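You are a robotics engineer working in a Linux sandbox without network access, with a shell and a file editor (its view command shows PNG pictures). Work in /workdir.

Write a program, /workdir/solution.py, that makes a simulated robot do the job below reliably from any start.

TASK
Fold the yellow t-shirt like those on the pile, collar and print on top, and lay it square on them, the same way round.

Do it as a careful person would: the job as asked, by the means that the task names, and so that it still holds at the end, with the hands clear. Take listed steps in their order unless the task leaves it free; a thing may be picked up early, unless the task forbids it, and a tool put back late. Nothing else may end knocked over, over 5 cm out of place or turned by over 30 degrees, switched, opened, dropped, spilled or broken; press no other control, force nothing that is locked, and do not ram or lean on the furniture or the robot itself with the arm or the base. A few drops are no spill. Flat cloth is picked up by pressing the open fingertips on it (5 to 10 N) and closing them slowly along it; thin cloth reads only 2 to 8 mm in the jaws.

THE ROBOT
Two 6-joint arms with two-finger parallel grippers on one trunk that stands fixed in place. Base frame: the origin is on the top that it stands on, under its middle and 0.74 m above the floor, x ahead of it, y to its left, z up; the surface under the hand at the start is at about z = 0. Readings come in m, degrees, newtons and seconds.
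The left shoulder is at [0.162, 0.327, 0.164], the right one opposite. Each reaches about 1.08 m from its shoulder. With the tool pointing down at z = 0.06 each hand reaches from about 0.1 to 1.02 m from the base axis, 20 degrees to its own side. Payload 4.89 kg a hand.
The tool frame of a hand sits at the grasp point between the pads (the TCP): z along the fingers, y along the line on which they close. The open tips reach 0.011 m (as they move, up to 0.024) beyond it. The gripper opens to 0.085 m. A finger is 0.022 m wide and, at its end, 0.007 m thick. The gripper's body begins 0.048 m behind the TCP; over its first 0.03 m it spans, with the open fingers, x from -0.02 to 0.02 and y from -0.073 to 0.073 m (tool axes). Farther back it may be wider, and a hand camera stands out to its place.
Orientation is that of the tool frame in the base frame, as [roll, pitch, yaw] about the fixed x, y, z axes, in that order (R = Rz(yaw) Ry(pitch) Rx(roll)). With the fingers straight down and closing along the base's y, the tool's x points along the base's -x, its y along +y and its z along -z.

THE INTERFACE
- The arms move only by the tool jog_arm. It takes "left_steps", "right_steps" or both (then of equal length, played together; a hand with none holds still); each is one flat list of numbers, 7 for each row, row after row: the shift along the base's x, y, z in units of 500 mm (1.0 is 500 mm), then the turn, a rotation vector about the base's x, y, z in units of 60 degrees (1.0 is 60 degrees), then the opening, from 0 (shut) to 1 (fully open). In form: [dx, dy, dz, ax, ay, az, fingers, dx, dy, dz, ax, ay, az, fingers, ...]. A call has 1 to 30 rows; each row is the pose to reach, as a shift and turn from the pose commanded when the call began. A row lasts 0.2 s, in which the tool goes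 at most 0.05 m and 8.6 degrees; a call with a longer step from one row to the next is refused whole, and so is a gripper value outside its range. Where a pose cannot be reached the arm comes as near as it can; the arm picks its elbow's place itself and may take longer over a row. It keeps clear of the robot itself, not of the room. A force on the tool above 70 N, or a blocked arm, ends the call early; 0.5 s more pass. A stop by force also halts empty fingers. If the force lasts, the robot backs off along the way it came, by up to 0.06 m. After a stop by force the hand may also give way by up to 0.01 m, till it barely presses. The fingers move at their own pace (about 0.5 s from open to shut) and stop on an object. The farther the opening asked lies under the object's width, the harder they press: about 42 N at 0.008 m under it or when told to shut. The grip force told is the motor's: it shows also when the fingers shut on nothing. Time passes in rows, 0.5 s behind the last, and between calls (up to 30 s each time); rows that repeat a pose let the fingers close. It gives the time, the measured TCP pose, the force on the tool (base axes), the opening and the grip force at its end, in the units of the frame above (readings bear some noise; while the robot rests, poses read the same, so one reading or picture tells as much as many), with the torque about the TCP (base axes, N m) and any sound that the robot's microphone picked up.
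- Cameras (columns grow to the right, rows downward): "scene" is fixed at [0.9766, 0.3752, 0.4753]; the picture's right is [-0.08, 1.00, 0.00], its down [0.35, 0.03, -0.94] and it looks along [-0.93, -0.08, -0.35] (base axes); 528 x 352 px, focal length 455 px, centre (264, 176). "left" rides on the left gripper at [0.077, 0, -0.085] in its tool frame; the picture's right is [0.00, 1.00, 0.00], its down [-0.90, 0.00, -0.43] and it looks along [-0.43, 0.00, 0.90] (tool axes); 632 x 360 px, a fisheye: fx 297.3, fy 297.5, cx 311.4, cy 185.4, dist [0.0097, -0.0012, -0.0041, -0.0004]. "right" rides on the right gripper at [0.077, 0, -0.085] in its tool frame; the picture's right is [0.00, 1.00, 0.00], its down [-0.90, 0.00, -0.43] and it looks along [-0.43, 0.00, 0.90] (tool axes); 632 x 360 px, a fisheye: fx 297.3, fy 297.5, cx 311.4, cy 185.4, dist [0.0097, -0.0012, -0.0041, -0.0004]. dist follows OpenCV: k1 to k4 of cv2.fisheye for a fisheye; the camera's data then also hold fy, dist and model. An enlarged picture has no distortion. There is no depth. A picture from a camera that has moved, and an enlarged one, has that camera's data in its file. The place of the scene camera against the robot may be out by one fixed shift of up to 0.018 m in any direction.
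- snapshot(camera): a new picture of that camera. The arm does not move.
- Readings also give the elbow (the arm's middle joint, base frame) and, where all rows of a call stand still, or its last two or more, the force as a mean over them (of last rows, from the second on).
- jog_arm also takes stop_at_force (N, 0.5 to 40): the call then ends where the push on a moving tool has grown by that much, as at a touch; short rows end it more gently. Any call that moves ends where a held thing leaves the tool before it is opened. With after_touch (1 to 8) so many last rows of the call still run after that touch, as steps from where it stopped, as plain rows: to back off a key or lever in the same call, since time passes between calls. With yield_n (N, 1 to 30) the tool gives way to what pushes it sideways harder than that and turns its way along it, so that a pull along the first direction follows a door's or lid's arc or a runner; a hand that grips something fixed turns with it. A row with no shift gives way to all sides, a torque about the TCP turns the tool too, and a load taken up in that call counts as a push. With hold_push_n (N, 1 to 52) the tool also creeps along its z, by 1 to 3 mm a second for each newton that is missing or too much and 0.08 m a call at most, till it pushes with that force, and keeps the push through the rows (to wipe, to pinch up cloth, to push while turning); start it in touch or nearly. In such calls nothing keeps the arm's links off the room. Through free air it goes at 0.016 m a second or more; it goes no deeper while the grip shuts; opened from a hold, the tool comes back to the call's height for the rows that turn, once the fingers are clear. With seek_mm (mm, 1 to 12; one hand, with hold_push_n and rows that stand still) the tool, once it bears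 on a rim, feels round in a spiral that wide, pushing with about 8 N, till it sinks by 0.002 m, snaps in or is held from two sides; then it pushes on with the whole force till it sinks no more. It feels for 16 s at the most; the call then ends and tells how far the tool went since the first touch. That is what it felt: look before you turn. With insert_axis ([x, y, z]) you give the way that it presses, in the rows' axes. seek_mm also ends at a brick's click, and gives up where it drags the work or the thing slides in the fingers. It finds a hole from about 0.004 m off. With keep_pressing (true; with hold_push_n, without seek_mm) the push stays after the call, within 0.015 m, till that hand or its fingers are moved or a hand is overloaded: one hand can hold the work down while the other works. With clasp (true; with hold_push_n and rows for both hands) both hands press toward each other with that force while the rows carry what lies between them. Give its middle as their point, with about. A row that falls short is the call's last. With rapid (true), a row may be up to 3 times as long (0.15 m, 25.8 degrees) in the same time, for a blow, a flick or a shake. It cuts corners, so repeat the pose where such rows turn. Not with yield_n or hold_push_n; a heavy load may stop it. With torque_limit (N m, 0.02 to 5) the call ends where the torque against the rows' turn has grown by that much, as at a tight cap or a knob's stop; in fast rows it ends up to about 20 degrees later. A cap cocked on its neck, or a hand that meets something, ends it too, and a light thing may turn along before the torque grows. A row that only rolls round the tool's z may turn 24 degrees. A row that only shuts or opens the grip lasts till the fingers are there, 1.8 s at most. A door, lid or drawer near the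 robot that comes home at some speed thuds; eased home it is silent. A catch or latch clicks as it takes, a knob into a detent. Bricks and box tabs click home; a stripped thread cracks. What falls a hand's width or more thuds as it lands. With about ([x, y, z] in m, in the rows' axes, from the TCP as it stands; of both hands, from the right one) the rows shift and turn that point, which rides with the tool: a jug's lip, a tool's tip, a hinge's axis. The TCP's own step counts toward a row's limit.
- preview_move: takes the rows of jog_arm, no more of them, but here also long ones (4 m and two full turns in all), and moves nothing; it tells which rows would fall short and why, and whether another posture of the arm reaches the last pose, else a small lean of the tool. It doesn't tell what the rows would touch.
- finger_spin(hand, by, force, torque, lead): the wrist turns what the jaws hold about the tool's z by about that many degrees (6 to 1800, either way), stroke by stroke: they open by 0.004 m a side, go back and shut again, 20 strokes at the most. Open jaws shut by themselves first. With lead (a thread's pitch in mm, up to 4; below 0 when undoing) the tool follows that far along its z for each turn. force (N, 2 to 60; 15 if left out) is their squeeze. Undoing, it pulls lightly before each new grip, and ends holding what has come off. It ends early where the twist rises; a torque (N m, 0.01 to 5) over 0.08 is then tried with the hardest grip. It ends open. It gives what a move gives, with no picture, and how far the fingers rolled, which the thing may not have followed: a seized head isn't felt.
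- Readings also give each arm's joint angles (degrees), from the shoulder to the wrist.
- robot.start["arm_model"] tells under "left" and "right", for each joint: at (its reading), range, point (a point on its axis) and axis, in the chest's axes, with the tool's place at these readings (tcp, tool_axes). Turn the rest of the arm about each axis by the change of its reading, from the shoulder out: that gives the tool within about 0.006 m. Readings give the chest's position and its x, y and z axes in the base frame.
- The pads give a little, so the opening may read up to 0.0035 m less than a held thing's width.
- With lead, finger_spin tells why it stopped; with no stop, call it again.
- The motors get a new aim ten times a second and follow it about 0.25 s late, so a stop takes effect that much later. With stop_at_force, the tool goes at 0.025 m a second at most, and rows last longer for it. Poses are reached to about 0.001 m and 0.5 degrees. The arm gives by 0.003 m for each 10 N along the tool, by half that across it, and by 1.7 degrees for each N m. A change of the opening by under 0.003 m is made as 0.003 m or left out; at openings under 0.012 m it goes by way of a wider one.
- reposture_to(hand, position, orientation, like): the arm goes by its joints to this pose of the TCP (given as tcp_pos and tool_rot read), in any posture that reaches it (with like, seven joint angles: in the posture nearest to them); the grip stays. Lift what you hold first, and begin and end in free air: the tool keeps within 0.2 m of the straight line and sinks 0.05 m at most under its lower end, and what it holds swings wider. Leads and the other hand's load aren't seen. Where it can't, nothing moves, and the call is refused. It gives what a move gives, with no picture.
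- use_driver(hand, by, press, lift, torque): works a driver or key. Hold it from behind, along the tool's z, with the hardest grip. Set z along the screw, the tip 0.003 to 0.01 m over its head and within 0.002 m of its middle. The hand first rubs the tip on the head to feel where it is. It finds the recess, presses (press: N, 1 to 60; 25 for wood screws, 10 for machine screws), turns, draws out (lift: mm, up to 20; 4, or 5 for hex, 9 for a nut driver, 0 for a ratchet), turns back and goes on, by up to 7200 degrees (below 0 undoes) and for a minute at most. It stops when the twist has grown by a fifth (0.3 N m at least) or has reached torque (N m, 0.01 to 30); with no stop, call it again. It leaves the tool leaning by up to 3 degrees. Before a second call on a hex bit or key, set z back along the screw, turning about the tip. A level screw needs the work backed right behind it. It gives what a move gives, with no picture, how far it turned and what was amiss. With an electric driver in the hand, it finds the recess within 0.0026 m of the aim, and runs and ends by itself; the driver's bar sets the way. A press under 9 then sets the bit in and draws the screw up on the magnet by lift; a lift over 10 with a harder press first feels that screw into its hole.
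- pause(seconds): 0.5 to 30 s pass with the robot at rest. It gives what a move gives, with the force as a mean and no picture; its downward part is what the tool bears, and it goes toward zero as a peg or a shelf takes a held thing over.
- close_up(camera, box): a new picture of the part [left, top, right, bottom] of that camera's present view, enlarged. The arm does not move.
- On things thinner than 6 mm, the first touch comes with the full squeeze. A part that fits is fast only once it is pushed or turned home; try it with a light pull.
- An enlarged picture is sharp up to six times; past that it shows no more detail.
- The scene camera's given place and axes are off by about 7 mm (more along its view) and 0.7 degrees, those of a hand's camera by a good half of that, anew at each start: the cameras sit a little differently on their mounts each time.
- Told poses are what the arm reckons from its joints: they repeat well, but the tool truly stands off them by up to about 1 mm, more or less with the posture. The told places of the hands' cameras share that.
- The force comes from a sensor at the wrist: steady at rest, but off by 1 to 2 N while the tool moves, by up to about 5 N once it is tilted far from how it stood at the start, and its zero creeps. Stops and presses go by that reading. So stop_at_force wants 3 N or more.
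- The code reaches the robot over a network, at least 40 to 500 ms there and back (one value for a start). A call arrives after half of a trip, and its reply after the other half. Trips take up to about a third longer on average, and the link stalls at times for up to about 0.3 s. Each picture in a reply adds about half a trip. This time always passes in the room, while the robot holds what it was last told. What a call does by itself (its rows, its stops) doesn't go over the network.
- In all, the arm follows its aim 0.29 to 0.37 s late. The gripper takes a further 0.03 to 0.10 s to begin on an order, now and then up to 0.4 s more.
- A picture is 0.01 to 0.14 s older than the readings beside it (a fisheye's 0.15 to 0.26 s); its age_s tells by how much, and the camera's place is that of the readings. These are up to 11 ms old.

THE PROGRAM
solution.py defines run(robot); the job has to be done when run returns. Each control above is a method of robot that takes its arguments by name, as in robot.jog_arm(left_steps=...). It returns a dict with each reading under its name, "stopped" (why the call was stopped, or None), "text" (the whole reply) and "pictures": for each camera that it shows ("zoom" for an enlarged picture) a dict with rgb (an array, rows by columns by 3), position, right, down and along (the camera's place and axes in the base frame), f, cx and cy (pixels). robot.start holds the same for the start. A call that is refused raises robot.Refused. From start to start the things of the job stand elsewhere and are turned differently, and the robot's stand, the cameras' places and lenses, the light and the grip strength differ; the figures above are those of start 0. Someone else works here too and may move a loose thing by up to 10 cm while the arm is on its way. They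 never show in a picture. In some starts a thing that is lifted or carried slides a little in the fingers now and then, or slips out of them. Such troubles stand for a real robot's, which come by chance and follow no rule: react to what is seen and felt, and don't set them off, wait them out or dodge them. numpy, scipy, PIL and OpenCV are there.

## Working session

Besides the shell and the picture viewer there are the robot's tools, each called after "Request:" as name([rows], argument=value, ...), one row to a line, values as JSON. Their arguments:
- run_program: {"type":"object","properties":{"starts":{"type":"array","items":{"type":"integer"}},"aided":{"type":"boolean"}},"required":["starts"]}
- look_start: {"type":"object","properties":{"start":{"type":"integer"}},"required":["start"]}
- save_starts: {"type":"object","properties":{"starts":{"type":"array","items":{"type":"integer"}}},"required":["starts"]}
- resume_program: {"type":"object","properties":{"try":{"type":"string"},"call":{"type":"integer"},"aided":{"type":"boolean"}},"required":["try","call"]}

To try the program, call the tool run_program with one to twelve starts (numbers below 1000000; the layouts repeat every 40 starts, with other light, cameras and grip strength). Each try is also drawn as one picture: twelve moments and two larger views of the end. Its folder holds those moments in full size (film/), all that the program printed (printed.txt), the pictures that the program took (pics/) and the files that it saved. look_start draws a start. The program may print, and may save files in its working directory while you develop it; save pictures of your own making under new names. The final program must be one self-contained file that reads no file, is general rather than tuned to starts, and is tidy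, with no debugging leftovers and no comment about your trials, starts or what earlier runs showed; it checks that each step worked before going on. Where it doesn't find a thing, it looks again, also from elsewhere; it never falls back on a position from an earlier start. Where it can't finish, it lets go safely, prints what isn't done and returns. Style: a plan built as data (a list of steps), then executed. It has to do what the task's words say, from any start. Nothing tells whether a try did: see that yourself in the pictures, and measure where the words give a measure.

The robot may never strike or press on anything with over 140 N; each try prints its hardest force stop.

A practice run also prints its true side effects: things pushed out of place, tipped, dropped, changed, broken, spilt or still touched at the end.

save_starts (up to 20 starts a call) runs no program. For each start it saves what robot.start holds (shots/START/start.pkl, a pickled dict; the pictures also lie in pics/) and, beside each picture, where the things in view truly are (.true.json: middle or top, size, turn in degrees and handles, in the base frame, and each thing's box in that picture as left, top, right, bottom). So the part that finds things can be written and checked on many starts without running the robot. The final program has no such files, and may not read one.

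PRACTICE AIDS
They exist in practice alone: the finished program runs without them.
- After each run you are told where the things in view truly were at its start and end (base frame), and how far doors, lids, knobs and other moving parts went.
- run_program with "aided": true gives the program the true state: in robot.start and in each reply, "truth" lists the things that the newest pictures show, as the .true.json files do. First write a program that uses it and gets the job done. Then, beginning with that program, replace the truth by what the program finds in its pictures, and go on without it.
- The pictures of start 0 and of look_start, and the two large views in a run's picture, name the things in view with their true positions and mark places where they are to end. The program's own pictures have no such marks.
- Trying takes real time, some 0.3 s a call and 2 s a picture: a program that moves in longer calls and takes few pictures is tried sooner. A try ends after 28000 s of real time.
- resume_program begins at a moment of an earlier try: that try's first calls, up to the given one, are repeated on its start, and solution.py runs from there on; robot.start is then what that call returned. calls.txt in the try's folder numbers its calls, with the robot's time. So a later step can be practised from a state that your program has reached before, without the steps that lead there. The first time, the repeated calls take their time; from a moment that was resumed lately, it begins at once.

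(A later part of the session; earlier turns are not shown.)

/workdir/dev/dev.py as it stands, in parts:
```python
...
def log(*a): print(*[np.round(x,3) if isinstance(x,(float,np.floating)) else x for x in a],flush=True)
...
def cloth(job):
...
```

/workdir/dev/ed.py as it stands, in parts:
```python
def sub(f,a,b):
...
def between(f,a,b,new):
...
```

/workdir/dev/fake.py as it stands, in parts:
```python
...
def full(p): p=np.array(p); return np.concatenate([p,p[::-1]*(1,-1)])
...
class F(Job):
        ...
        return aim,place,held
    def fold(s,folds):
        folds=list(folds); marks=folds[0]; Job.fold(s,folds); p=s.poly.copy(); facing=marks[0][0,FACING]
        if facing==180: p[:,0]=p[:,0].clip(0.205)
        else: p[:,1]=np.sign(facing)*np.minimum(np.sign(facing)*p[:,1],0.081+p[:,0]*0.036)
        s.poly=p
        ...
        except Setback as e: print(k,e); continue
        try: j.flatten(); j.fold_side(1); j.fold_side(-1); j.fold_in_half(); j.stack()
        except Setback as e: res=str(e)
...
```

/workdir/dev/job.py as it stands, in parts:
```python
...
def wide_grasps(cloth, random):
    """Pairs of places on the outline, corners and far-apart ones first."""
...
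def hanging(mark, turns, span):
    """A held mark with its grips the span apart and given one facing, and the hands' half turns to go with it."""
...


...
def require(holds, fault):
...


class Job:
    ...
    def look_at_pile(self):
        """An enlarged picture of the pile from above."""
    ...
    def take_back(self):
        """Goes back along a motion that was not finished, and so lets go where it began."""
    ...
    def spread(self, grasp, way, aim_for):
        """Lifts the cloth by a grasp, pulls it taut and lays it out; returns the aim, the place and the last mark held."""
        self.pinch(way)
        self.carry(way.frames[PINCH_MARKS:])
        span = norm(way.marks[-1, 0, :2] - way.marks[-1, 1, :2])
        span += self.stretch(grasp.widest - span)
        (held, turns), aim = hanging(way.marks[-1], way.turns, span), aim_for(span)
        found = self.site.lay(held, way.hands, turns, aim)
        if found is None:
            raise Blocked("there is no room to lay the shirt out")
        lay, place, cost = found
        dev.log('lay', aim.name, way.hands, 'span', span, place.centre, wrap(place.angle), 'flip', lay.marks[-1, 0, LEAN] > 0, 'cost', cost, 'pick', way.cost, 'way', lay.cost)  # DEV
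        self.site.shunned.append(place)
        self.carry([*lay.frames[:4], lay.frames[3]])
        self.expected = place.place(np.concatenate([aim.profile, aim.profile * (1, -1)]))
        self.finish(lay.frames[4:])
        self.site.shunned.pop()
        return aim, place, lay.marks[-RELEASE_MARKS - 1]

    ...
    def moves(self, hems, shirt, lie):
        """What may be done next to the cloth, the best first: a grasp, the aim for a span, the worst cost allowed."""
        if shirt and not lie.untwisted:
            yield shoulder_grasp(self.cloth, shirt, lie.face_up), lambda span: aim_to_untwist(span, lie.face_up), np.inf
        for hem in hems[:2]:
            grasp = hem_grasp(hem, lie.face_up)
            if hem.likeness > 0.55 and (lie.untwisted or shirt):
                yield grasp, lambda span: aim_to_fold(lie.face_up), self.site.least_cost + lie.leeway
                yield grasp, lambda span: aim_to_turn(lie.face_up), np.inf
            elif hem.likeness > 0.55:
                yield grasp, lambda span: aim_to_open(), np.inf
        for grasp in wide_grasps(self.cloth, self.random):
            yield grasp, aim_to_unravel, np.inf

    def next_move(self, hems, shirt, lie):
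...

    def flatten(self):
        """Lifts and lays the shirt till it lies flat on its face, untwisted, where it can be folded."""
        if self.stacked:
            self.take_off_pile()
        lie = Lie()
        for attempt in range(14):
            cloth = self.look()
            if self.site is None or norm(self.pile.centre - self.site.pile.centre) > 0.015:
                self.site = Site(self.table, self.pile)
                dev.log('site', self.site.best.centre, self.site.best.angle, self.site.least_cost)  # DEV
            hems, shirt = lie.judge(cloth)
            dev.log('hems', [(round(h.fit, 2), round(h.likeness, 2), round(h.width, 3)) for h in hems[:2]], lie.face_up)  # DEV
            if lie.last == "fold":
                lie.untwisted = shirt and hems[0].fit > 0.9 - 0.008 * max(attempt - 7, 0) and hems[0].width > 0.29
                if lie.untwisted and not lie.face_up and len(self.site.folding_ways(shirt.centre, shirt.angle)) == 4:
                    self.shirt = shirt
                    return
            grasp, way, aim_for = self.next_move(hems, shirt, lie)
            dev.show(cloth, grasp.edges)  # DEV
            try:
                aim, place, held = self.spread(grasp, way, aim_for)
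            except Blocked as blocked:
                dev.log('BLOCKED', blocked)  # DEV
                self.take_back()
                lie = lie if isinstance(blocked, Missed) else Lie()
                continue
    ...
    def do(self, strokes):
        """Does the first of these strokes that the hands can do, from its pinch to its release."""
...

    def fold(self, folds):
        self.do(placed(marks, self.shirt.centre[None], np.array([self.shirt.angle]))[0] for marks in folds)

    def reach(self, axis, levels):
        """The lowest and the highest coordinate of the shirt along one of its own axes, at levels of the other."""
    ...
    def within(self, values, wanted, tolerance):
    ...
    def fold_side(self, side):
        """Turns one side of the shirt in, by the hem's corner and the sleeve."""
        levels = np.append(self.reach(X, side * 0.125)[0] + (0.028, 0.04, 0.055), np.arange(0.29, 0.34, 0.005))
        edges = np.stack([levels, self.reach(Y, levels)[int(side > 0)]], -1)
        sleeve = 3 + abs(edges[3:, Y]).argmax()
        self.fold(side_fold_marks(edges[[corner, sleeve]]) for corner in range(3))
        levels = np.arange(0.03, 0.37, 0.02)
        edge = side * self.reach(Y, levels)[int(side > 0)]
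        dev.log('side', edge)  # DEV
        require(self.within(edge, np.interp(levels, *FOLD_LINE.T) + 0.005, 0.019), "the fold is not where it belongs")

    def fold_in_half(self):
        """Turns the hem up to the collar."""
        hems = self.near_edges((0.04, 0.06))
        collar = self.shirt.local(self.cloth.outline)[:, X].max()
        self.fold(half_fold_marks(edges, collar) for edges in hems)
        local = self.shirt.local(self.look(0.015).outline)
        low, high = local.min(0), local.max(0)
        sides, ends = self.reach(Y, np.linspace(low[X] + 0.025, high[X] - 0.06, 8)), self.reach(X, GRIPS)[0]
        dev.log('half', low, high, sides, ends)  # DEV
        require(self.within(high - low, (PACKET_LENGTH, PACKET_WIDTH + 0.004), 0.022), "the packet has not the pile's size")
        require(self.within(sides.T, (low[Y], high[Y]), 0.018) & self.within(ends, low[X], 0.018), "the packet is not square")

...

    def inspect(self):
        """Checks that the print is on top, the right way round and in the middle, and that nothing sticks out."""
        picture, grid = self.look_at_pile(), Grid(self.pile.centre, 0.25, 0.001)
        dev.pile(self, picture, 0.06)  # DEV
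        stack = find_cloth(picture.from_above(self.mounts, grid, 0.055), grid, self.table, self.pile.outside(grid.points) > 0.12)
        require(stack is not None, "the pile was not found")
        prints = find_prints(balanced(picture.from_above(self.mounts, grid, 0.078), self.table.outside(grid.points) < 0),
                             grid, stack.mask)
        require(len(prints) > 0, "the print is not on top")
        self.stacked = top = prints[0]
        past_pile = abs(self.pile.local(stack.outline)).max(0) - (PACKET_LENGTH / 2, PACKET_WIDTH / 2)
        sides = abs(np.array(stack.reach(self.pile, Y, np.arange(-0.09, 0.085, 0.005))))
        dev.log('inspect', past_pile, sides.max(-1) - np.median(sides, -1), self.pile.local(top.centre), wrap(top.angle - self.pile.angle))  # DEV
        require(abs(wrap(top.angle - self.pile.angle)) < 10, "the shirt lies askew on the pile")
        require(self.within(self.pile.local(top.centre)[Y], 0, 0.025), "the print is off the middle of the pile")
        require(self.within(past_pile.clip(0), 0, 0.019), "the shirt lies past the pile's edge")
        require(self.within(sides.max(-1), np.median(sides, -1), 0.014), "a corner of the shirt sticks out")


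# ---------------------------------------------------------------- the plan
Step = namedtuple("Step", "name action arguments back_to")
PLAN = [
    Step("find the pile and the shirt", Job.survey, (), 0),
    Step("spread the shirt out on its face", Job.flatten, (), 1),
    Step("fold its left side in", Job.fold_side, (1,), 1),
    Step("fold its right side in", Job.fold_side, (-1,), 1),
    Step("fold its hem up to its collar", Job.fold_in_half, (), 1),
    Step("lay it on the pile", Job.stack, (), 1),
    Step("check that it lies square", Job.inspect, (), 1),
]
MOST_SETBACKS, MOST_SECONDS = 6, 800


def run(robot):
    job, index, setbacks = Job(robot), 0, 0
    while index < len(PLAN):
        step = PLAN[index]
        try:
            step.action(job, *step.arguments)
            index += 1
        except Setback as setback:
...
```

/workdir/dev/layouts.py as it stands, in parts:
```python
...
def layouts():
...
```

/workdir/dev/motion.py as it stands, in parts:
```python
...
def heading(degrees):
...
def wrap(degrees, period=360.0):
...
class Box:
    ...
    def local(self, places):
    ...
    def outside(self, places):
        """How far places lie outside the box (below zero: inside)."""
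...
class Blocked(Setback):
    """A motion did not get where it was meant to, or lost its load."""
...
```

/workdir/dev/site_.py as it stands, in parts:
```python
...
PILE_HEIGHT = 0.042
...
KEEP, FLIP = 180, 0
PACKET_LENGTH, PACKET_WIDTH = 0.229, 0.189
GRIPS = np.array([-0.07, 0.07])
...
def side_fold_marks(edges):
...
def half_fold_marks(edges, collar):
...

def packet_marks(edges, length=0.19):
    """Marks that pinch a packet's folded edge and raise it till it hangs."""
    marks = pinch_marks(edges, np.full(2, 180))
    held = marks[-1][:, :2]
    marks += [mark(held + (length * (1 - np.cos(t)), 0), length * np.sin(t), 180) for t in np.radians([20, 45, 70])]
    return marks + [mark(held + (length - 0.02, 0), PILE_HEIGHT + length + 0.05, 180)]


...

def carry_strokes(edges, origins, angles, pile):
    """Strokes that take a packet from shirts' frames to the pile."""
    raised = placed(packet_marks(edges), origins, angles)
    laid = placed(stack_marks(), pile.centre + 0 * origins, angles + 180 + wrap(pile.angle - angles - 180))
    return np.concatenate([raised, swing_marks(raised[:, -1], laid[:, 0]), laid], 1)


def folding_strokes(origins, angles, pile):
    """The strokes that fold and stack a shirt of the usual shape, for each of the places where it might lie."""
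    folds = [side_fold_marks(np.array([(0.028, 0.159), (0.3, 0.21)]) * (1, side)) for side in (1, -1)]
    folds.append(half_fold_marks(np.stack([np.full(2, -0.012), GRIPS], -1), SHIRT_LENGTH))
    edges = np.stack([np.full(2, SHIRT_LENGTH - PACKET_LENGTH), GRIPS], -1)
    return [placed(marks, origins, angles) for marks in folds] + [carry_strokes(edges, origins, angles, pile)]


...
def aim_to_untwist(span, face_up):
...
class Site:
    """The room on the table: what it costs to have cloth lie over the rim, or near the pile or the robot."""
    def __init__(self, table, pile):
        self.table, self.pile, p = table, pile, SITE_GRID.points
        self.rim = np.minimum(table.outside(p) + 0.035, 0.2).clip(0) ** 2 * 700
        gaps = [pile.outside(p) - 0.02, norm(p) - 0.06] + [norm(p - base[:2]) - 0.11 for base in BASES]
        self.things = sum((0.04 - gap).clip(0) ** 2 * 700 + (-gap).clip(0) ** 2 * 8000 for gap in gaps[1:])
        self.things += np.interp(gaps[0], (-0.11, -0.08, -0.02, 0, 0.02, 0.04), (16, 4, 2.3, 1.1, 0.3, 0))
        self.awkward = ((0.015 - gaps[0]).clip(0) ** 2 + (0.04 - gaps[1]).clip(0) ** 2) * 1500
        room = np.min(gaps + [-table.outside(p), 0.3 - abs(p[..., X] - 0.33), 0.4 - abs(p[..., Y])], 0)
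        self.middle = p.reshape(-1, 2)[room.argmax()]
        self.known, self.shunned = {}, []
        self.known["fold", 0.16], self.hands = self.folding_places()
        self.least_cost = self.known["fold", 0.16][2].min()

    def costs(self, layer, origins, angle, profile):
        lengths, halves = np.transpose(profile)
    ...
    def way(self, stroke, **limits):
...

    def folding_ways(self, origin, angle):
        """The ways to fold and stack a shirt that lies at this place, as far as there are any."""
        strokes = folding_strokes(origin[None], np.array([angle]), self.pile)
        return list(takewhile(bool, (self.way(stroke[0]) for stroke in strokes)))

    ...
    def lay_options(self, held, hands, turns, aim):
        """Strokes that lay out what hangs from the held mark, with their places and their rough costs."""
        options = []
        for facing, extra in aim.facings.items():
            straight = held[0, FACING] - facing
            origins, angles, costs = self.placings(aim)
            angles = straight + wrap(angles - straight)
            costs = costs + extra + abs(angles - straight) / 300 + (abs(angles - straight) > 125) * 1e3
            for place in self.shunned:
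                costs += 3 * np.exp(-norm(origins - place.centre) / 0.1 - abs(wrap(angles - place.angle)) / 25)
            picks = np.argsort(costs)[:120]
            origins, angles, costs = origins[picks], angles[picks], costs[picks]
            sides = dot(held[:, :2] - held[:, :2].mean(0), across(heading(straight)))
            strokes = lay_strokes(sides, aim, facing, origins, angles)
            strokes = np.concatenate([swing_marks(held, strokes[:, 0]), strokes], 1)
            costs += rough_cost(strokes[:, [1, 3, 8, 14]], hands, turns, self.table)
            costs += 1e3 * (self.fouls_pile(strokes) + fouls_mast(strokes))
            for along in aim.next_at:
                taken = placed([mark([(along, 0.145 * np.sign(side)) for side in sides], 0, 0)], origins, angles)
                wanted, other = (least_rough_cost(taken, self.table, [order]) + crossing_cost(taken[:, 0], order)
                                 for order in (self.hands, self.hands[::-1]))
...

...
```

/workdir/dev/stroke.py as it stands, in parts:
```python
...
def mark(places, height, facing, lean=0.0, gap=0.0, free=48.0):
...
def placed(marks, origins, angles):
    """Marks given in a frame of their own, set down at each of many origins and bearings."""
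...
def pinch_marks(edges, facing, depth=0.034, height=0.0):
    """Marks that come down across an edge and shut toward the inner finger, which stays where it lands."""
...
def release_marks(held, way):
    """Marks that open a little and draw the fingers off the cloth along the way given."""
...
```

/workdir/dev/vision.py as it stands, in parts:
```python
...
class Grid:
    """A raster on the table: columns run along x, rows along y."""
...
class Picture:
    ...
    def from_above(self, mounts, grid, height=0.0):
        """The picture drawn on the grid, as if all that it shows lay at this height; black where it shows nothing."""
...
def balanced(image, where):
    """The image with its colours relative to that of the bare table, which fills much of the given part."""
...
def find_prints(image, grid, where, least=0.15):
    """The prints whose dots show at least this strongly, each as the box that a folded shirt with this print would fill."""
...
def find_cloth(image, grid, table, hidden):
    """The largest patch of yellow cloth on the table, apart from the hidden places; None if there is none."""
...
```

View /workdir/dev/v.png

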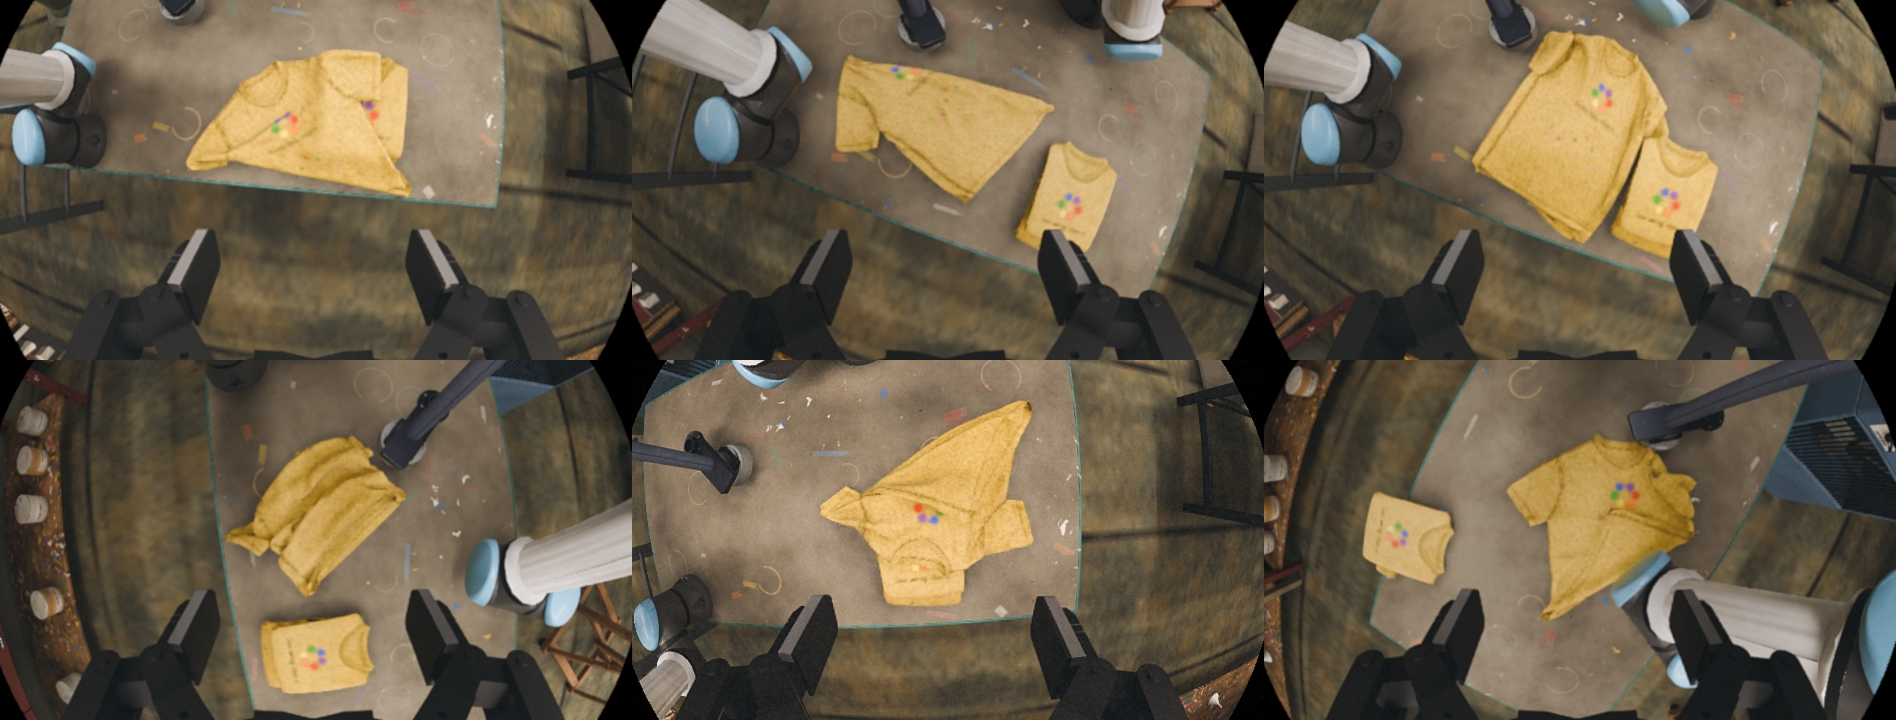

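```bash
cd /workdir/dev; mkdir -p old/m039; cp motion.py stroke.py vision.py shirt.py site_.py job.py old/m039/
cat > x.py <<'EOF'
from ed import *
between('site_.py','def packet_marks(','def carry_strokes(','''def packet_marks(edges, height=0.0, length=0.19):
    """Marks that pinch the folded edge of a packet that lies at this height, and raise it till it hangs."""
    marks = pinch_marks(edges, np.full(2, 180), height=height)
    held = marks[-1][:, :2]
    marks += [mark(held + (length * (1 - np.cos(t)), 0), height + length * np.sin(t), 180) for t in np.radians([20, 45, 70])]
    return marks + [mark(held + (length - 0.02, 0), PILE_HEIGHT + length + 0.05, 180)]


def stack_marks(facing=FLIP, aside=0.0, length=0.2):
    """Marks that let a packet come to rest, hanging from its folded edge, and lay it on a pile whose middle is the
    origin, collar along x; its collar is set down this far aside."""
    sign = 1 if facing == FLIP else -1

    def at(along, height, lean=0.0):
        places = [(0.105 - 0.193 * along, aside * (1 - 0.75 * along) - sign * side) for side in GRIPS]
        return mark(places, PILE_HEIGHT + height, facing, sign * min(lean, 40), free=48 if height > 0.04 else 36)
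    marks = [at(0, length + 0.06)] * 8 + [at(0, length + 0.01)]
    for along, up in abs(heading(np.arange(75, -1, -15))) ** 1.67:
        marks.append(at(along, 0.012 + (length - 0.012) * up, np.degrees(np.arctan2(along, up))))
    return marks + release_marks(marks[-1], np.array([180.0, 180.0]))


def relay_marks(edges, aside):
    """Marks that lift a packet off the pile and lay it down again, in the pile's frame."""
    return packet_marks(edges, PILE_HEIGHT + 0.002) + stack_marks(KEEP, aside)


''')
sub('site_.py','''def folding_strokes(origins, angles, pile):
    """The strokes that fold and stack a shirt of the usual shape, for each of the places where it might lie."""
    folds = [side_fold_marks(np.array([(0.028, 0.159), (0.3, 0.21)]) * (1, side)) for side in (1, -1)]
''','''def folding_strokes(origins, angles, pile, sleeves=(0.21, -0.21)):
    """The strokes that fold and stack a shirt whose sleeves reach this far, for each of the places where it might lie."""
    folds = [side_fold_marks(np.array([(0.028, 0.159 * np.sign(sleeve)), (0.3, sleeve)])) for sleeve in sleeves]
''')
sub('site_.py','''    def folding_ways(self, origin, angle):
        """The ways to fold and stack a shirt that lies at this place, as far as there are any."""
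        strokes = folding_strokes(origin[None], np.array([angle]), self.pile)
''','''    def folding_ways(self, origin, angle, **shape):
        """The ways to fold and stack a shirt that lies at this place, as far as there are any."""
        strokes = folding_strokes(origin[None], np.array([angle]), self.pile, **shape)
''')
sub('site_.py','(-0.11, -0.08, -0.02, 0, 0.02, 0.04), (16, 4, 2.3, 1.1, 0.3, 0)','(-0.08, -0.055, -0.02, 0, 0.02, 0.04), (20, 3.3, 2.3, 1.1, 0.3, 0)')
sub('site_.py','''        self.least_cost = self.known["fold", 0.16][2].min()
''','''        self.least_cost = self.known["fold", 0.16][2].min()
        self.fair_cost = self.least_cost + 7
''')
sub('job.py','''        (held, turns), aim = hanging(way.marks[-1], way.turns, span), aim_for(span)
        found = self.site.lay(held, way.hands, turns, aim)
        if found is None:
            raise Blocked("there is no room to lay the shirt out")
        lay, place, cost = found
''','''        options = []
        for span in span * np.array([1, 0.8, 0.6]):
            (held, turns), aim = hanging(way.marks[-1], way.turns, span), aim_for(span)
            found = self.site.lay(held, way.hands, turns, aim)
            options += [(*found, aim)] if found else []
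            if found and (found[2] < self.site.fair_cost or aim.name == "fold"):
                break
        if not options:
            raise Blocked("there is no room to lay the shirt out")
        lay, place, cost, aim = min(options, key=lambda option: option[2])
''')
sub('job.py','''        for grasp in wide_grasps(self.cloth, self.random):
            yield grasp, aim_to_unravel, np.inf
''','''        for worst in (self.site.fair_cost, np.inf):
            for grasp in wide_grasps(self.cloth, self.random):
                yield grasp, aim_to_unravel, worst
''')
sub('job.py','lambda span: aim_to_untwist(span, lie.face_up), np.inf','lambda span: aim_to_untwist(span, lie.face_up), self.site.fair_cost')
sub('job.py','''                if lie.untwisted and not lie.face_up and len(self.site.folding_ways(shirt.centre, shirt.angle)) == 4:
                    self.shirt = shirt
                    return
''','''                if lie.untwisted and not lie.face_up and self.can_fold(shirt):
                    self.shirt = shirt
                    return
''')
sub('job.py','''    def flatten(self):''','''    def can_fold(self, shirt):
        right, left = self.cloth.reach(shirt, Y, [0.3])
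        sleeves = np.clip([left[0], right[0]], (0.16, -0.24), (0.24, -0.16))
        return len(self.site.folding_ways(shirt.centre, shirt.angle, sleeves=sleeves)) == 4

    def flatten(self):''')
sub('job.py','''        sleeve = 3 + abs(edges[3:, Y]).argmax()
        self.fold(side_fold_marks(edges[[corner, sleeve]]) for corner in range(3))
''','''        sleeves = 3 + abs(edges[3:, Y]).argmax(), 5, -1
        self.fold(side_fold_marks(edges[[corner, sleeve]]) for sleeve in sleeves for corner in range(3))
''')
between('job.py','    def inspect(self):',None,'''    def inspect(self):
        """The stack's outline, and a list of what is amiss with the way in which the shirt lies on it."""
        picture, grid = self.look_at_pile(), Grid(self.pile.centre, 0.25, 0.001)
        dev.pile(self, picture, 0.06)  # DEV
        stack = find_cloth(picture.from_above(self.mounts, grid, 0.055), grid, self.table, self.pile.outside(grid.points) > 0.12)
        require(stack is not None, "the pile was not found")
        prints = find_prints(balanced(picture.from_above(self.mounts, grid, 0.078), self.table.outside(grid.points) < 0),
                             grid, stack.mask)
        require(len(prints) > 0, "the print is not on top")
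        self.stacked = top = prints[0]
        past_pile = abs(self.pile.local(stack.outline)).max(0) - (PACKET_LENGTH / 2, PACKET_WIDTH / 2)
        sides = abs(np.array(stack.reach(self.pile, Y, np.arange(-0.09, 0.085, 0.005))))
        dev.log('inspect', past_pile, sides.max(-1) - np.median(sides, -1), self.pile.local(top.centre), wrap(top.angle - self.pile.angle))  # DEV
        require(past_pile < 0.05, "the shirt has come unfolded")
        checks = {"the shirt lies askew on the pile": abs(wrap(top.angle - self.pile.angle)) < 10,
                  "the print is off the middle of the pile": self.within(self.pile.local(top.centre)[Y], 0, 0.025),
                  "the shirt lies past the pile's edge": self.within(past_pile.clip(0), 0, 0.019),
                  "a corner of the shirt sticks out": self.within(sides.max(-1), np.median(sides, -1), 0.014)}
        return stack, [fault for fault, holds in checks.items() if not np.all(holds)]

    def square_up(self):
        """Checks that the print is on top and in the middle and that nothing sticks out; else lays the packet anew."""
        stack, faults = self.inspect()
        for attempt in range(2):
            faults = faults or ['forced'] * (attempt == 0 and dev.force())  # DEV
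            if not faults:
                return
            aside = np.clip(-0.7 * self.pile.local(self.stacked.centre)[Y], -0.02, 0.02)
            ends = [np.stack([stack.reach(self.pile, X, sides)[0], sides], -1) for sides in GRIPS * np.c_[[1, 0.85]]]
            require(np.isfinite(ends), "the shirt is not where it was")
            dev.log('relay', faults, aside, ends[0][:, 0]); self.cloth = stack  # DEV
            self.fold((relay_marks(edges, aside) for edges in ends), self.pile)
            stack, faults = self.inspect()
        require(not faults, " and ".join(faults))


# ---------------------------------------------------------------- the plan
# After a setback the work goes back to an earlier step, as long as the robot's clock shows no more than retry_till.
Step = namedtuple("Step", "name action arguments back_to retry_till")
PLAN = [
    Step("find the pile and the shirt", Job.survey, (), 0, 300),
    Step("spread the shirt out on its face", Job.flatten, (), 1, 1500),
    Step("fold its left side in", Job.fold_side, (1,), 1, 1500),
    Step("fold its right side in", Job.fold_side, (-1,), 1, 1500),
    Step("fold its hem up to its collar", Job.fold_in_half, (), 1, 1500),
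    Step("lay it on the pile", Job.stack, (), 1, 1500),
    Step("see that it lies square", Job.square_up, (), 1, 600),
]
MOST_SETBACKS = 10


def run(robot):
    job, index, setbacks = Job(robot), 0, 0
    while index < len(PLAN):
        step = PLAN[index]
        try:
            step.action(job, *step.arguments)
            index += 1
        except Setback as setback:
            print(f"Could not {step.name}: {setback}.")
            job.take_back()
            setbacks += 1
            if setbacks > MOST_SETBACKS or job.arms.reply["time_s"] > step.retry_till:
                print("Not done: " + "; ".join(left.name for left in PLAN[index:]) + ".")
                return
            if not isinstance(setback, Missed):
                index = step.back_to
                job.lenience = min(job.lenience + 0.002, 0.006)
    print("The shirt is folded and lies on the pile.")
''')
sub('job.py','''    def fold(self, folds):
        self.do(placed(marks, self.shirt.centre[None], np.array([self.shirt.angle]))[0] for marks in folds)
''','''    def fold(self, folds, frame):
        self.do(placed(marks, frame.centre[None], np.array([frame.angle]))[0] for marks in folds)
''')
sub('job.py','self.fold(side_fold_marks(edges[[corner, sleeve]]) for sleeve in sleeves for corner in range(3))','self.fold((side_fold_marks(edges[[corner, sleeve]]) for sleeve in sleeves for corner in range(3)), self.shirt)')
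sub('job.py','self.fold(half_fold_marks(edges, collar) for edges in hems)','self.fold((half_fold_marks(edges, collar) for edges in hems), self.shirt)')
sub('fake.py','''    def fold(s,folds):
        folds=list(folds); marks=folds[0]; Job.fold(s,folds);''','''    def fold(s,folds,frame):
        folds=list(folds); marks=folds[0]; Job.fold(s,folds,frame);''')
sub('fake.py','j.fold_in_half(); j.stack()','j.fold_in_half(); j.stack(); Job.fold(j,[relay_marks(np.array([(-0.118,-0.07),(-0.118,0.07)]),0.01)],j.pile)')
sub('dev.py','CAP=640','''FORCED=[]
def force():
    FORCED.append(1); return len(FORCED)==1
CAP=430''')
EOF
python3 x.py; cat > t40.py <<'EOF'
from layouts import *
np.set_printoptions(precision=3,suppress=True,linewidth=200)
m=np.array(relay_marks(np.array([(-0.118,-0.07),(-0.118,0.07)]),0.01)); print(m.reshape(len(m),-1)[[2,3,9,10,11,12,13,14,21,22,23,25,28,29,34]])
for k,(tb,pile) in layouts().items():
    s=Site.__new__(Site); s.table,s.pile=tb,pile
    w=s.way(placed(m,pile.centre[None],np.array([pile.angle]))[0]); print(k,w and round(float(w.cost),1),end=' | ',flush=True)
EOF
(python3 t40.py > /tmp/t40.txt 2>&1); cat /tmp/t40.txt; time timeout 280 bash fakeall.sh 1 30 2 12 19
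```

```text
[[ -0.103  -0.07    0.056 180.      0.      0.039  24.     -0.103   0.07    0.056 180.      0.      0.039  24.   ]
 [ -0.103  -0.07    0.045 180.      0.      0.039  24.     -0.103   0.07    0.045 180.      0.      0.039  24.   ]
 [ -0.084  -0.07    0.045 180.      0.      0.     24.     -0.084   0.07    0.045 180.      0.      0.     24.   ]
 [ -0.073  -0.07    0.109 180.      0.      0.     48.     -0.073   0.07    0.109 180.      0.      0.     48.   ]
 [ -0.028  -0.07    0.178 180.      0.      0.     48.     -0.028   0.07    0.178 180.      0.      0.     48.   ]
 [  0.041  -0.07    0.223 180.      0.      0.     48.      0.041   0.07    0.223 180.      0.      0.     48.   ]
 [  0.086  -0.07    0.282 180.      0.      0.     48.      0.086   0.07    0.282 180.      0.      0.     48.   ]
 [  0.105  -0.06    0.302 180.     -0.      0.     48.      0.105   0.08    0.302 180.     -0.      0.     48.   ]
 [  0.105  -0.06    0.302 180.     -0.      0.     48.      0.105   0.08    0.302 180.     -0.      0.     48.   ]
 [  0.105  -0.06    0.252 180.     -0.      0.     48.      0.105   0.08    0.252 180.     -0.      0.     48.   ]
 [  0.085  -0.061   0.231 180.     -6.327   0.     48.      0.085   0.079   0.231 180.     -6.327   0.     48.   ]
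 [ -0.003  -0.064   0.159 180.    -40.      0.     48.     -0.003   0.076   0.159 180.    -40.      0.     48.   ]
 [ -0.088  -0.068   0.054 180.    -40.      0.     36.     -0.088   0.073   0.054 180.    -40.      0.     36.   ]
 [ -0.091  -0.068   0.055 180.    -40.      0.012  36.     -0.091   0.073   0.055 180.    -40.      0.012  36.   ]
 [ -0.128  -0.068   0.174 180.    -40.      0.024  48.     -0.128   0.073   0.174 180.    -40.      0.024  48.   ]]
0 0.4 | 1 0.4 | 2 0.9 | 3 0.3 | 4 0.3 | 5 0.2 | 6 0.1 | 7 0.6 | 8 0.1 | 9 1.5 | 10 0.1 | 11 0.2 | 12 0.4 | 13 0.2 | 14 0.1 | 15 0.3 | 16 0.3 | 17 0.4 | 18 0.4 | 19 5.0 | 20 0.2 | 21 0.3 | 22 0.1 | 23 1.3 | 24 0.6 | 25 0.3 | 26 0.3 | 27 0.3 | 28 0.1 | 29 0.4 | 30 1.1 | 31 0.3 | 32 0.2 | 33 0.2 | 34 0.1 | 35 0.1 | 36 0.3 | 37 0.2 | 38 0.2 | 39 0.2 |    tight ['do', 'finish', 'carry'] 0.003 0.11
2 ok unr98 ope-75 untF-128 turF-105 fol-75 least 8.2 room 0.005 over 0.073 t 196 cpu 45/79 lay [10.2, 9.2, 10.1, 4.0, 12.3] fold [0.1, 0.2, 2.1, 0.9, 0.9]
12 ok unrF-22 opeF-15 unt-180 fol-22 least 1.4 room 0.004 over 0.028 t 154 cpu 16/33 lay [1.5, 1.3, 1.2, 1.9] fold [0.0, 0.6, 0.2, 0.4, 0.4]
19 ok unr142 ope135 unt135 fol-15 least 2.8 room 0.003 over 0.110 t 165 cpu 24/49 lay [1.3, 2.3, 0.9, 3.8] fold [0.0, 0.3, 0.2, 1.3, 5.0]
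30 ok unrF112 ope-75 unt112 unr-38 unr-38 unr-75 ope-75 unt112 turF158 fol-75 least 6.6 room 0.001 over 0.097 t 303 cpu 48/124 lay [9.5, 8.1, 5.5, 6.7, 6.5, 9.3, 8.1, 5.5, 1.8, 11.2] fold [0.1, 0.1, 1.7, 1.0, 1.1]
real	2m37.740s
user	4m31.702s
sys	0m10.088s
```

```bash
cd /workdir; sed -i "s/self.cloth = stack  # DEV/self.cloth = stack; dev.N += 1  # DEV/" dev/job.py; python3 dev/build.py; python3 -m pyflakes solution.py 2>&1 | head; python3 dev/build.py dev
```

```text
1598 lines
python3.13: No module named pyflakes
1626 lines
```

Request:
run_program(starts=[802,790,779,758,756,745,747,748,751,753,755,729], aided=true)

```text
start 802: the program ran to its end; ended at 340 s after 42 calls; force stops 0; side effects: none; picture: runs/040_start802/film.png
truly, at the start (base frame, m): yellow painting t-shirt middle [0.221, -0.051, 0.026], its own corners (two of the hem, then the upper outer ends) [[0.203, -0.044, 0.001], [0.237, -0.102, 0.001], [0.259, -0.138, 0.005], [0.155, 0.022, 0.001]], the middle of its top edge [0.222, -0.166, 0.001], 24% lying open; folded yellow t-shirt middle [0.425, 0.147, 0.031], turned 51.0 degrees; folded yellow t-shirt middle [0.427, 0.152, 0.01], turned 48.0 degrees
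truly, at the end (base frame, m): yellow painting t-shirt middle [0.221, -0.051, 0.026], its own corners (two of the hem, then the upper outer ends) [[0.203, -0.044, 0.001], [0.237, -0.102, 0.001], [0.259, -0.138, 0.005], [0.155, 0.022, 0.001]], the middle of its top edge [0.222, -0.166, 0.001], 24% lying open

start 790: the program ran to its end; ended at 435 s after 128 calls; force stops 0; side effects: none; picture: runs/040_start790/film.png
truly, at the start (base frame, m): yellow painting t-shirt middle [0.223, 0.051, 0.026], its own corners (two of the hem, then the upper outer ends) [[0.211, 0.066, 0.001], [0.21, 0.0, 0.001], [0.21, -0.043, 0.005], [0.205, 0.149, 0.001]], the middle of its top edge [0.163, -0.047, 0.001], 24% lying open; folded yellow t-shirt middle [0.472, 0.149, 0.031], turned 45.0 degrees; folded yellow t-shirt middle [0.48, 0.155, 0.01], turned 42.0 degrees
truly, at the end (base frame, m): yellow painting t-shirt middle [0.226, 0.019, 0.008], its own corners (two of the hem, then the upper outer ends) [[0.136, 0.209, 0.038], [0.206, 0.219, 0.034], [0.309, -0.08, 0.024], [0.213, -0.072, 0.014]], the middle of its top edge [0.278, -0.17, 0.002], 49% lying open

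start 779: the program ran to its end; ended at 444 s after 169 calls; force stops 0; side effects: none; picture: runs/040_start779/film.png
truly, at the start (base frame, m): yellow painting t-shirt middle [0.331, -0.095, 0.026], its own corners (two of the hem, then the upper outer ends) [[0.32, -0.11, 0.001], [0.385, -0.094, 0.001], [0.425, -0.083, 0.005], [0.242, -0.138, 0.001]], the middle of its top edge [0.442, -0.127, 0.001], 24% lying open
truly, at the end (base frame, m): yellow painting t-shirt middle [0.389, -0.144, 0.004], its own corners (two of the hem, then the upper outer ends) [[0.317, -0.406, 0.006], [0.113, -0.154, 0.005], [0.364, 0.045, 0.001], [0.587, -0.206, 0.001]], the middle of its top edge [0.548, -0.026, 0.002], 93% lying open

start 758: the program ran to its end; ended at 304 s after 118 calls; force stops 0; side effects: none; picture: runs/040_start758/film.png
truly, at the start (base frame, m): yellow painting t-shirt middle [0.406, -0.031, 0.026], its own corners (two of the hem, then the upper outer ends) [[0.387, -0.03, 0.001], [0.437, -0.074, 0.001], [0.469, -0.102, 0.005], [0.321, 0.019, 0.001]], the middle of its top edge [0.442, -0.14, 0.001], 24% lying open; folded yellow t-shirt middle [0.304, 0.321, 0.031], turned 72.0 degrees; folded yellow t-shirt middle [0.309, 0.327, 0.01], turned 69.0 degrees
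truly, at the end (base frame, m): yellow painting t-shirt middle [0.311, 0.324, 0.055], its own corners (two of the hem, then the upper outer ends) [[0.194, 0.293, 0.056], [0.238, 0.392, 0.046], [0.306, 0.399, 0.056], [0.286, 0.315, 0.046]], the middle of its top edge [0.212, 0.366, 0.045], 28% lying open

start 756: the program ran to its end; ended at 252 s after 101 calls; force stops 0; side effects: none; picture: runs/040_start756/film.png
truly, at the start (base frame, m): yellow painting t-shirt middle [0.431, 0.003, 0.026], its own corners (two of the hem, then the upper outer ends) [[0.413, 0.008, 0.001], [0.45, -0.047, 0.001], [0.474, -0.082, 0.005], [0.36, 0.072, 0.001]], the middle of its top edge [0.439, -0.112, 0.001], 24% lying open; folded yellow t-shirt middle [0.472, 0.213, 0.031], turned 92.0 degrees; folded yellow t-shirt middle [0.473, 0.221, 0.01], turned 89.0 degrees
truly, at the end (base frame, m): yellow painting t-shirt middle [0.481, 0.21, 0.055], its own corners (two of the hem, then the upper outer ends) [[0.386, 0.17, 0.046], [0.387, 0.215, 0.045], [0.445, 0.227, 0.053], [0.47, 0.162, 0.051]], the middle of its top edge [0.381, 0.204, 0.046], 27% lying open

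start 745: the program ran to its end; ended at 285 s after 107 calls; force stops 0; side effects: none; picture: runs/040_start745/film.png
truly, at the start (base frame, m): yellow painting t-shirt middle [0.346, -0.066, 0.026], its own corners (two of the hem, then the upper outer ends) [[0.328, -0.073, 0.001], [0.392, -0.093, 0.001], [0.432, -0.105, 0.005], [0.248, -0.055, 0.001]], the middle of its top edge [0.423, -0.151, 0.001], 24% lying open; folded yellow t-shirt middle [0.284, 0.243, 0.031], turned 88.0 degrees; folded yellow t-shirt middle [0.286, 0.254, 0.01], turned 85.0 degrees
truly, at the end (base frame, m): yellow painting t-shirt middle [0.293, 0.251, 0.057], its own corners (two of the hem, then the upper outer ends) [[0.209, 0.225, 0.043], [0.225, 0.311, 0.045], [0.249, 0.335, 0.051], [0.284, 0.254, 0.058]], the middle of its top edge [0.176, 0.246, 0.043], 29% lying open

start 747: the program ran to its end; ended at 286 s after 110 calls; force stops 0; side effects: none; picture: runs/040_start747/film.png
truly, at the start (base frame, m): yellow painting t-shirt middle [0.331, 0.067, 0.026], its own corners (two of the hem, then the upper outer ends) [[0.312, 0.065, 0.001], [0.369, 0.029, 0.001], [0.405, 0.008, 0.005], [0.238, 0.101, 0.001]], the middle of its top edge [0.385, -0.035, 0.001], 24% lying open; folded yellow t-shirt middle [0.303, 0.305, 0.031], turned 75.0 degrees; folded yellow t-shirt middle [0.308, 0.313, 0.01], turned 72.0 degrees
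truly, at the end (base frame, m): yellow painting t-shirt middle [0.316, 0.304, 0.057], its own corners (two of the hem, then the upper outer ends) [[0.214, 0.282, 0.046], [0.231, 0.358, 0.048], [0.273, 0.328, 0.051], [0.312, 0.308, 0.046]], the middle of its top edge [0.214, 0.332, 0.043], 26% lying open

start 748: the program ran to its end; ended at 464 s after 160 calls; force stops 0; side effects: none; picture: runs/040_start748/film.png
truly, at the start (base frame, m): yellow painting t-shirt middle [0.346, -0.072, 0.026], its own corners (two of the hem, then the upper outer ends) [[0.327, -0.067, 0.001], [0.366, -0.122, 0.001], [0.39, -0.156, 0.005], [0.274, -0.004, 0.001]], the middle of its top edge [0.355, -0.187, 0.001], 24% lying open; folded yellow t-shirt middle [0.322, 0.136, 0.031], turned 81.0 degrees; folded yellow t-shirt middle [0.325, 0.15, 0.01], turned 79.0 degrees
truly, at the end (base frame, m): yellow painting t-shirt middle [0.491, -0.27, 0.011], its own corners (two of the hem, then the upper outer ends) [[0.391, -0.455, 0.003], [0.378, -0.278, 0.003], [0.542, -0.059, 0.007], [0.416, -0.387, 0.005]], the middle of its top edge [0.477, -0.184, 0.026], 58% lying open

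start 751: the program ran to its end; ended at 280 s after 112 calls; force stops 0; side effects: none; picture: runs/040_start751/film.png
truly, at the start (base frame, m): yellow painting t-shirt middle [0.32, -0.073, 0.026], its own corners (two of the hem, then the upper outer ends) [[0.301, -0.075, 0.001], [0.358, -0.111, 0.001], [0.394, -0.133, 0.005], [0.228, -0.037, 0.001]], the middle of its top edge [0.373, -0.175, 0.001], 24% lying open; folded yellow t-shirt middle [0.26, 0.266, 0.031], turned 105.0 degrees; folded yellow t-shirt middle [0.258, 0.269, 0.01], turned 103.0 degrees
truly, at the end (base frame, m): yellow painting t-shirt middle [0.265, 0.264, 0.057], its own corners (two of the hem, then the upper outer ends) [[0.217, 0.165, 0.043], [0.18, 0.305, 0.049], [0.223, 0.289, 0.061], [0.25, 0.228, 0.059]], the middle of its top edge [0.155, 0.246, 0.043], 30% lying open

start 753: the program ran to its end; ended at 271 s after 100 calls; force stops 0; side effects: none; picture: runs/040_start753/film.png
truly, at the start (base frame, m): yellow painting t-shirt middle [0.402, -0.023, 0.026], its own corners (two of the hem, then the upper outer ends) [[0.384, -0.023, 0.001], [0.436, -0.064, 0.001], [0.469, -0.09, 0.005], [0.314, 0.022, 0.001]], the middle of its top edge [0.444, -0.13, 0.001], 24% lying open; folded yellow t-shirt middle [0.307, 0.363, 0.031], turned 77.0 degrees; folded yellow t-shirt middle [0.311, 0.373, 0.01], turned 74.0 degrees
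truly, at the end (base frame, m): yellow painting t-shirt middle [0.314, 0.367, 0.055], its own corners (two of the hem, then the upper outer ends) [[0.226, 0.364, 0.053], [0.22, 0.432, 0.046], [0.284, 0.377, 0.046], [0.294, 0.34, 0.051]], the middle of its top edge [0.213, 0.409, 0.045], 28% lying open

start 755: the program ran to its end; ended at 243 s after 97 calls; force stops 0; side effects: none; picture: runs/040_start755/film.png
truly, at the start (base frame, m): yellow painting t-shirt middle [0.403, -0.043, 0.026], its own corners (two of the hem, then the upper outer ends) [[0.385, -0.047, 0.001], [0.444, -0.078, 0.001], [0.482, -0.097, 0.005], [0.308, -0.016, 0.001]], the middle of its top edge [0.465, -0.14, 0.001], 24% lying open; folded yellow t-shirt middle [0.321, 0.267, 0.031], turned 79.0 degrees; folded yellow t-shirt middle [0.325, 0.279, 0.01], turned 77.0 degrees
truly, at the end (base frame, m): yellow painting t-shirt middle [0.322, 0.268, 0.057], its own corners (two of the hem, then the upper outer ends) [[0.214, 0.23, 0.053], [0.246, 0.321, 0.051], [0.308, 0.319, 0.052], [0.289, 0.205, 0.051]], the middle of its top edge [0.217, 0.29, 0.043], 30% lying open

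start 729: the program ran to its end; ended at 433 s after 186 calls; force stops 5, the hardest at 70 N; side effects: cs pile was pushed out of place; picture: runs/040_start729/film.png
truly, at the start (base frame, m): yellow painting t-shirt middle [0.204, 0.06, 0.026], its own corners (two of the hem, then the upper outer ends) [[0.223, 0.06, 0.001], [0.171, 0.101, 0.001], [0.138, 0.127, 0.005], [0.292, 0.015, 0.001]], the middle of its top edge [0.163, 0.167, 0.001], 24% lying open; folded yellow t-shirt middle [0.267, -0.203, 0.031], turned -93.0 degrees; folded yellow t-shirt middle [0.265, -0.214, 0.01], turned -95.0 degrees
truly, at the end (base frame, m): yellow painting t-shirt middle [0.271, -0.174, 0.045], its own corners (two of the hem, then the upper outer ends) [[0.348, -0.112, 0.014], [0.365, -0.251, 0.044], [0.345, -0.189, 0.05], [0.346, -0.158, 0.053]], the middle of its top edge [0.38, -0.156, 0.044], 28% lying open
```

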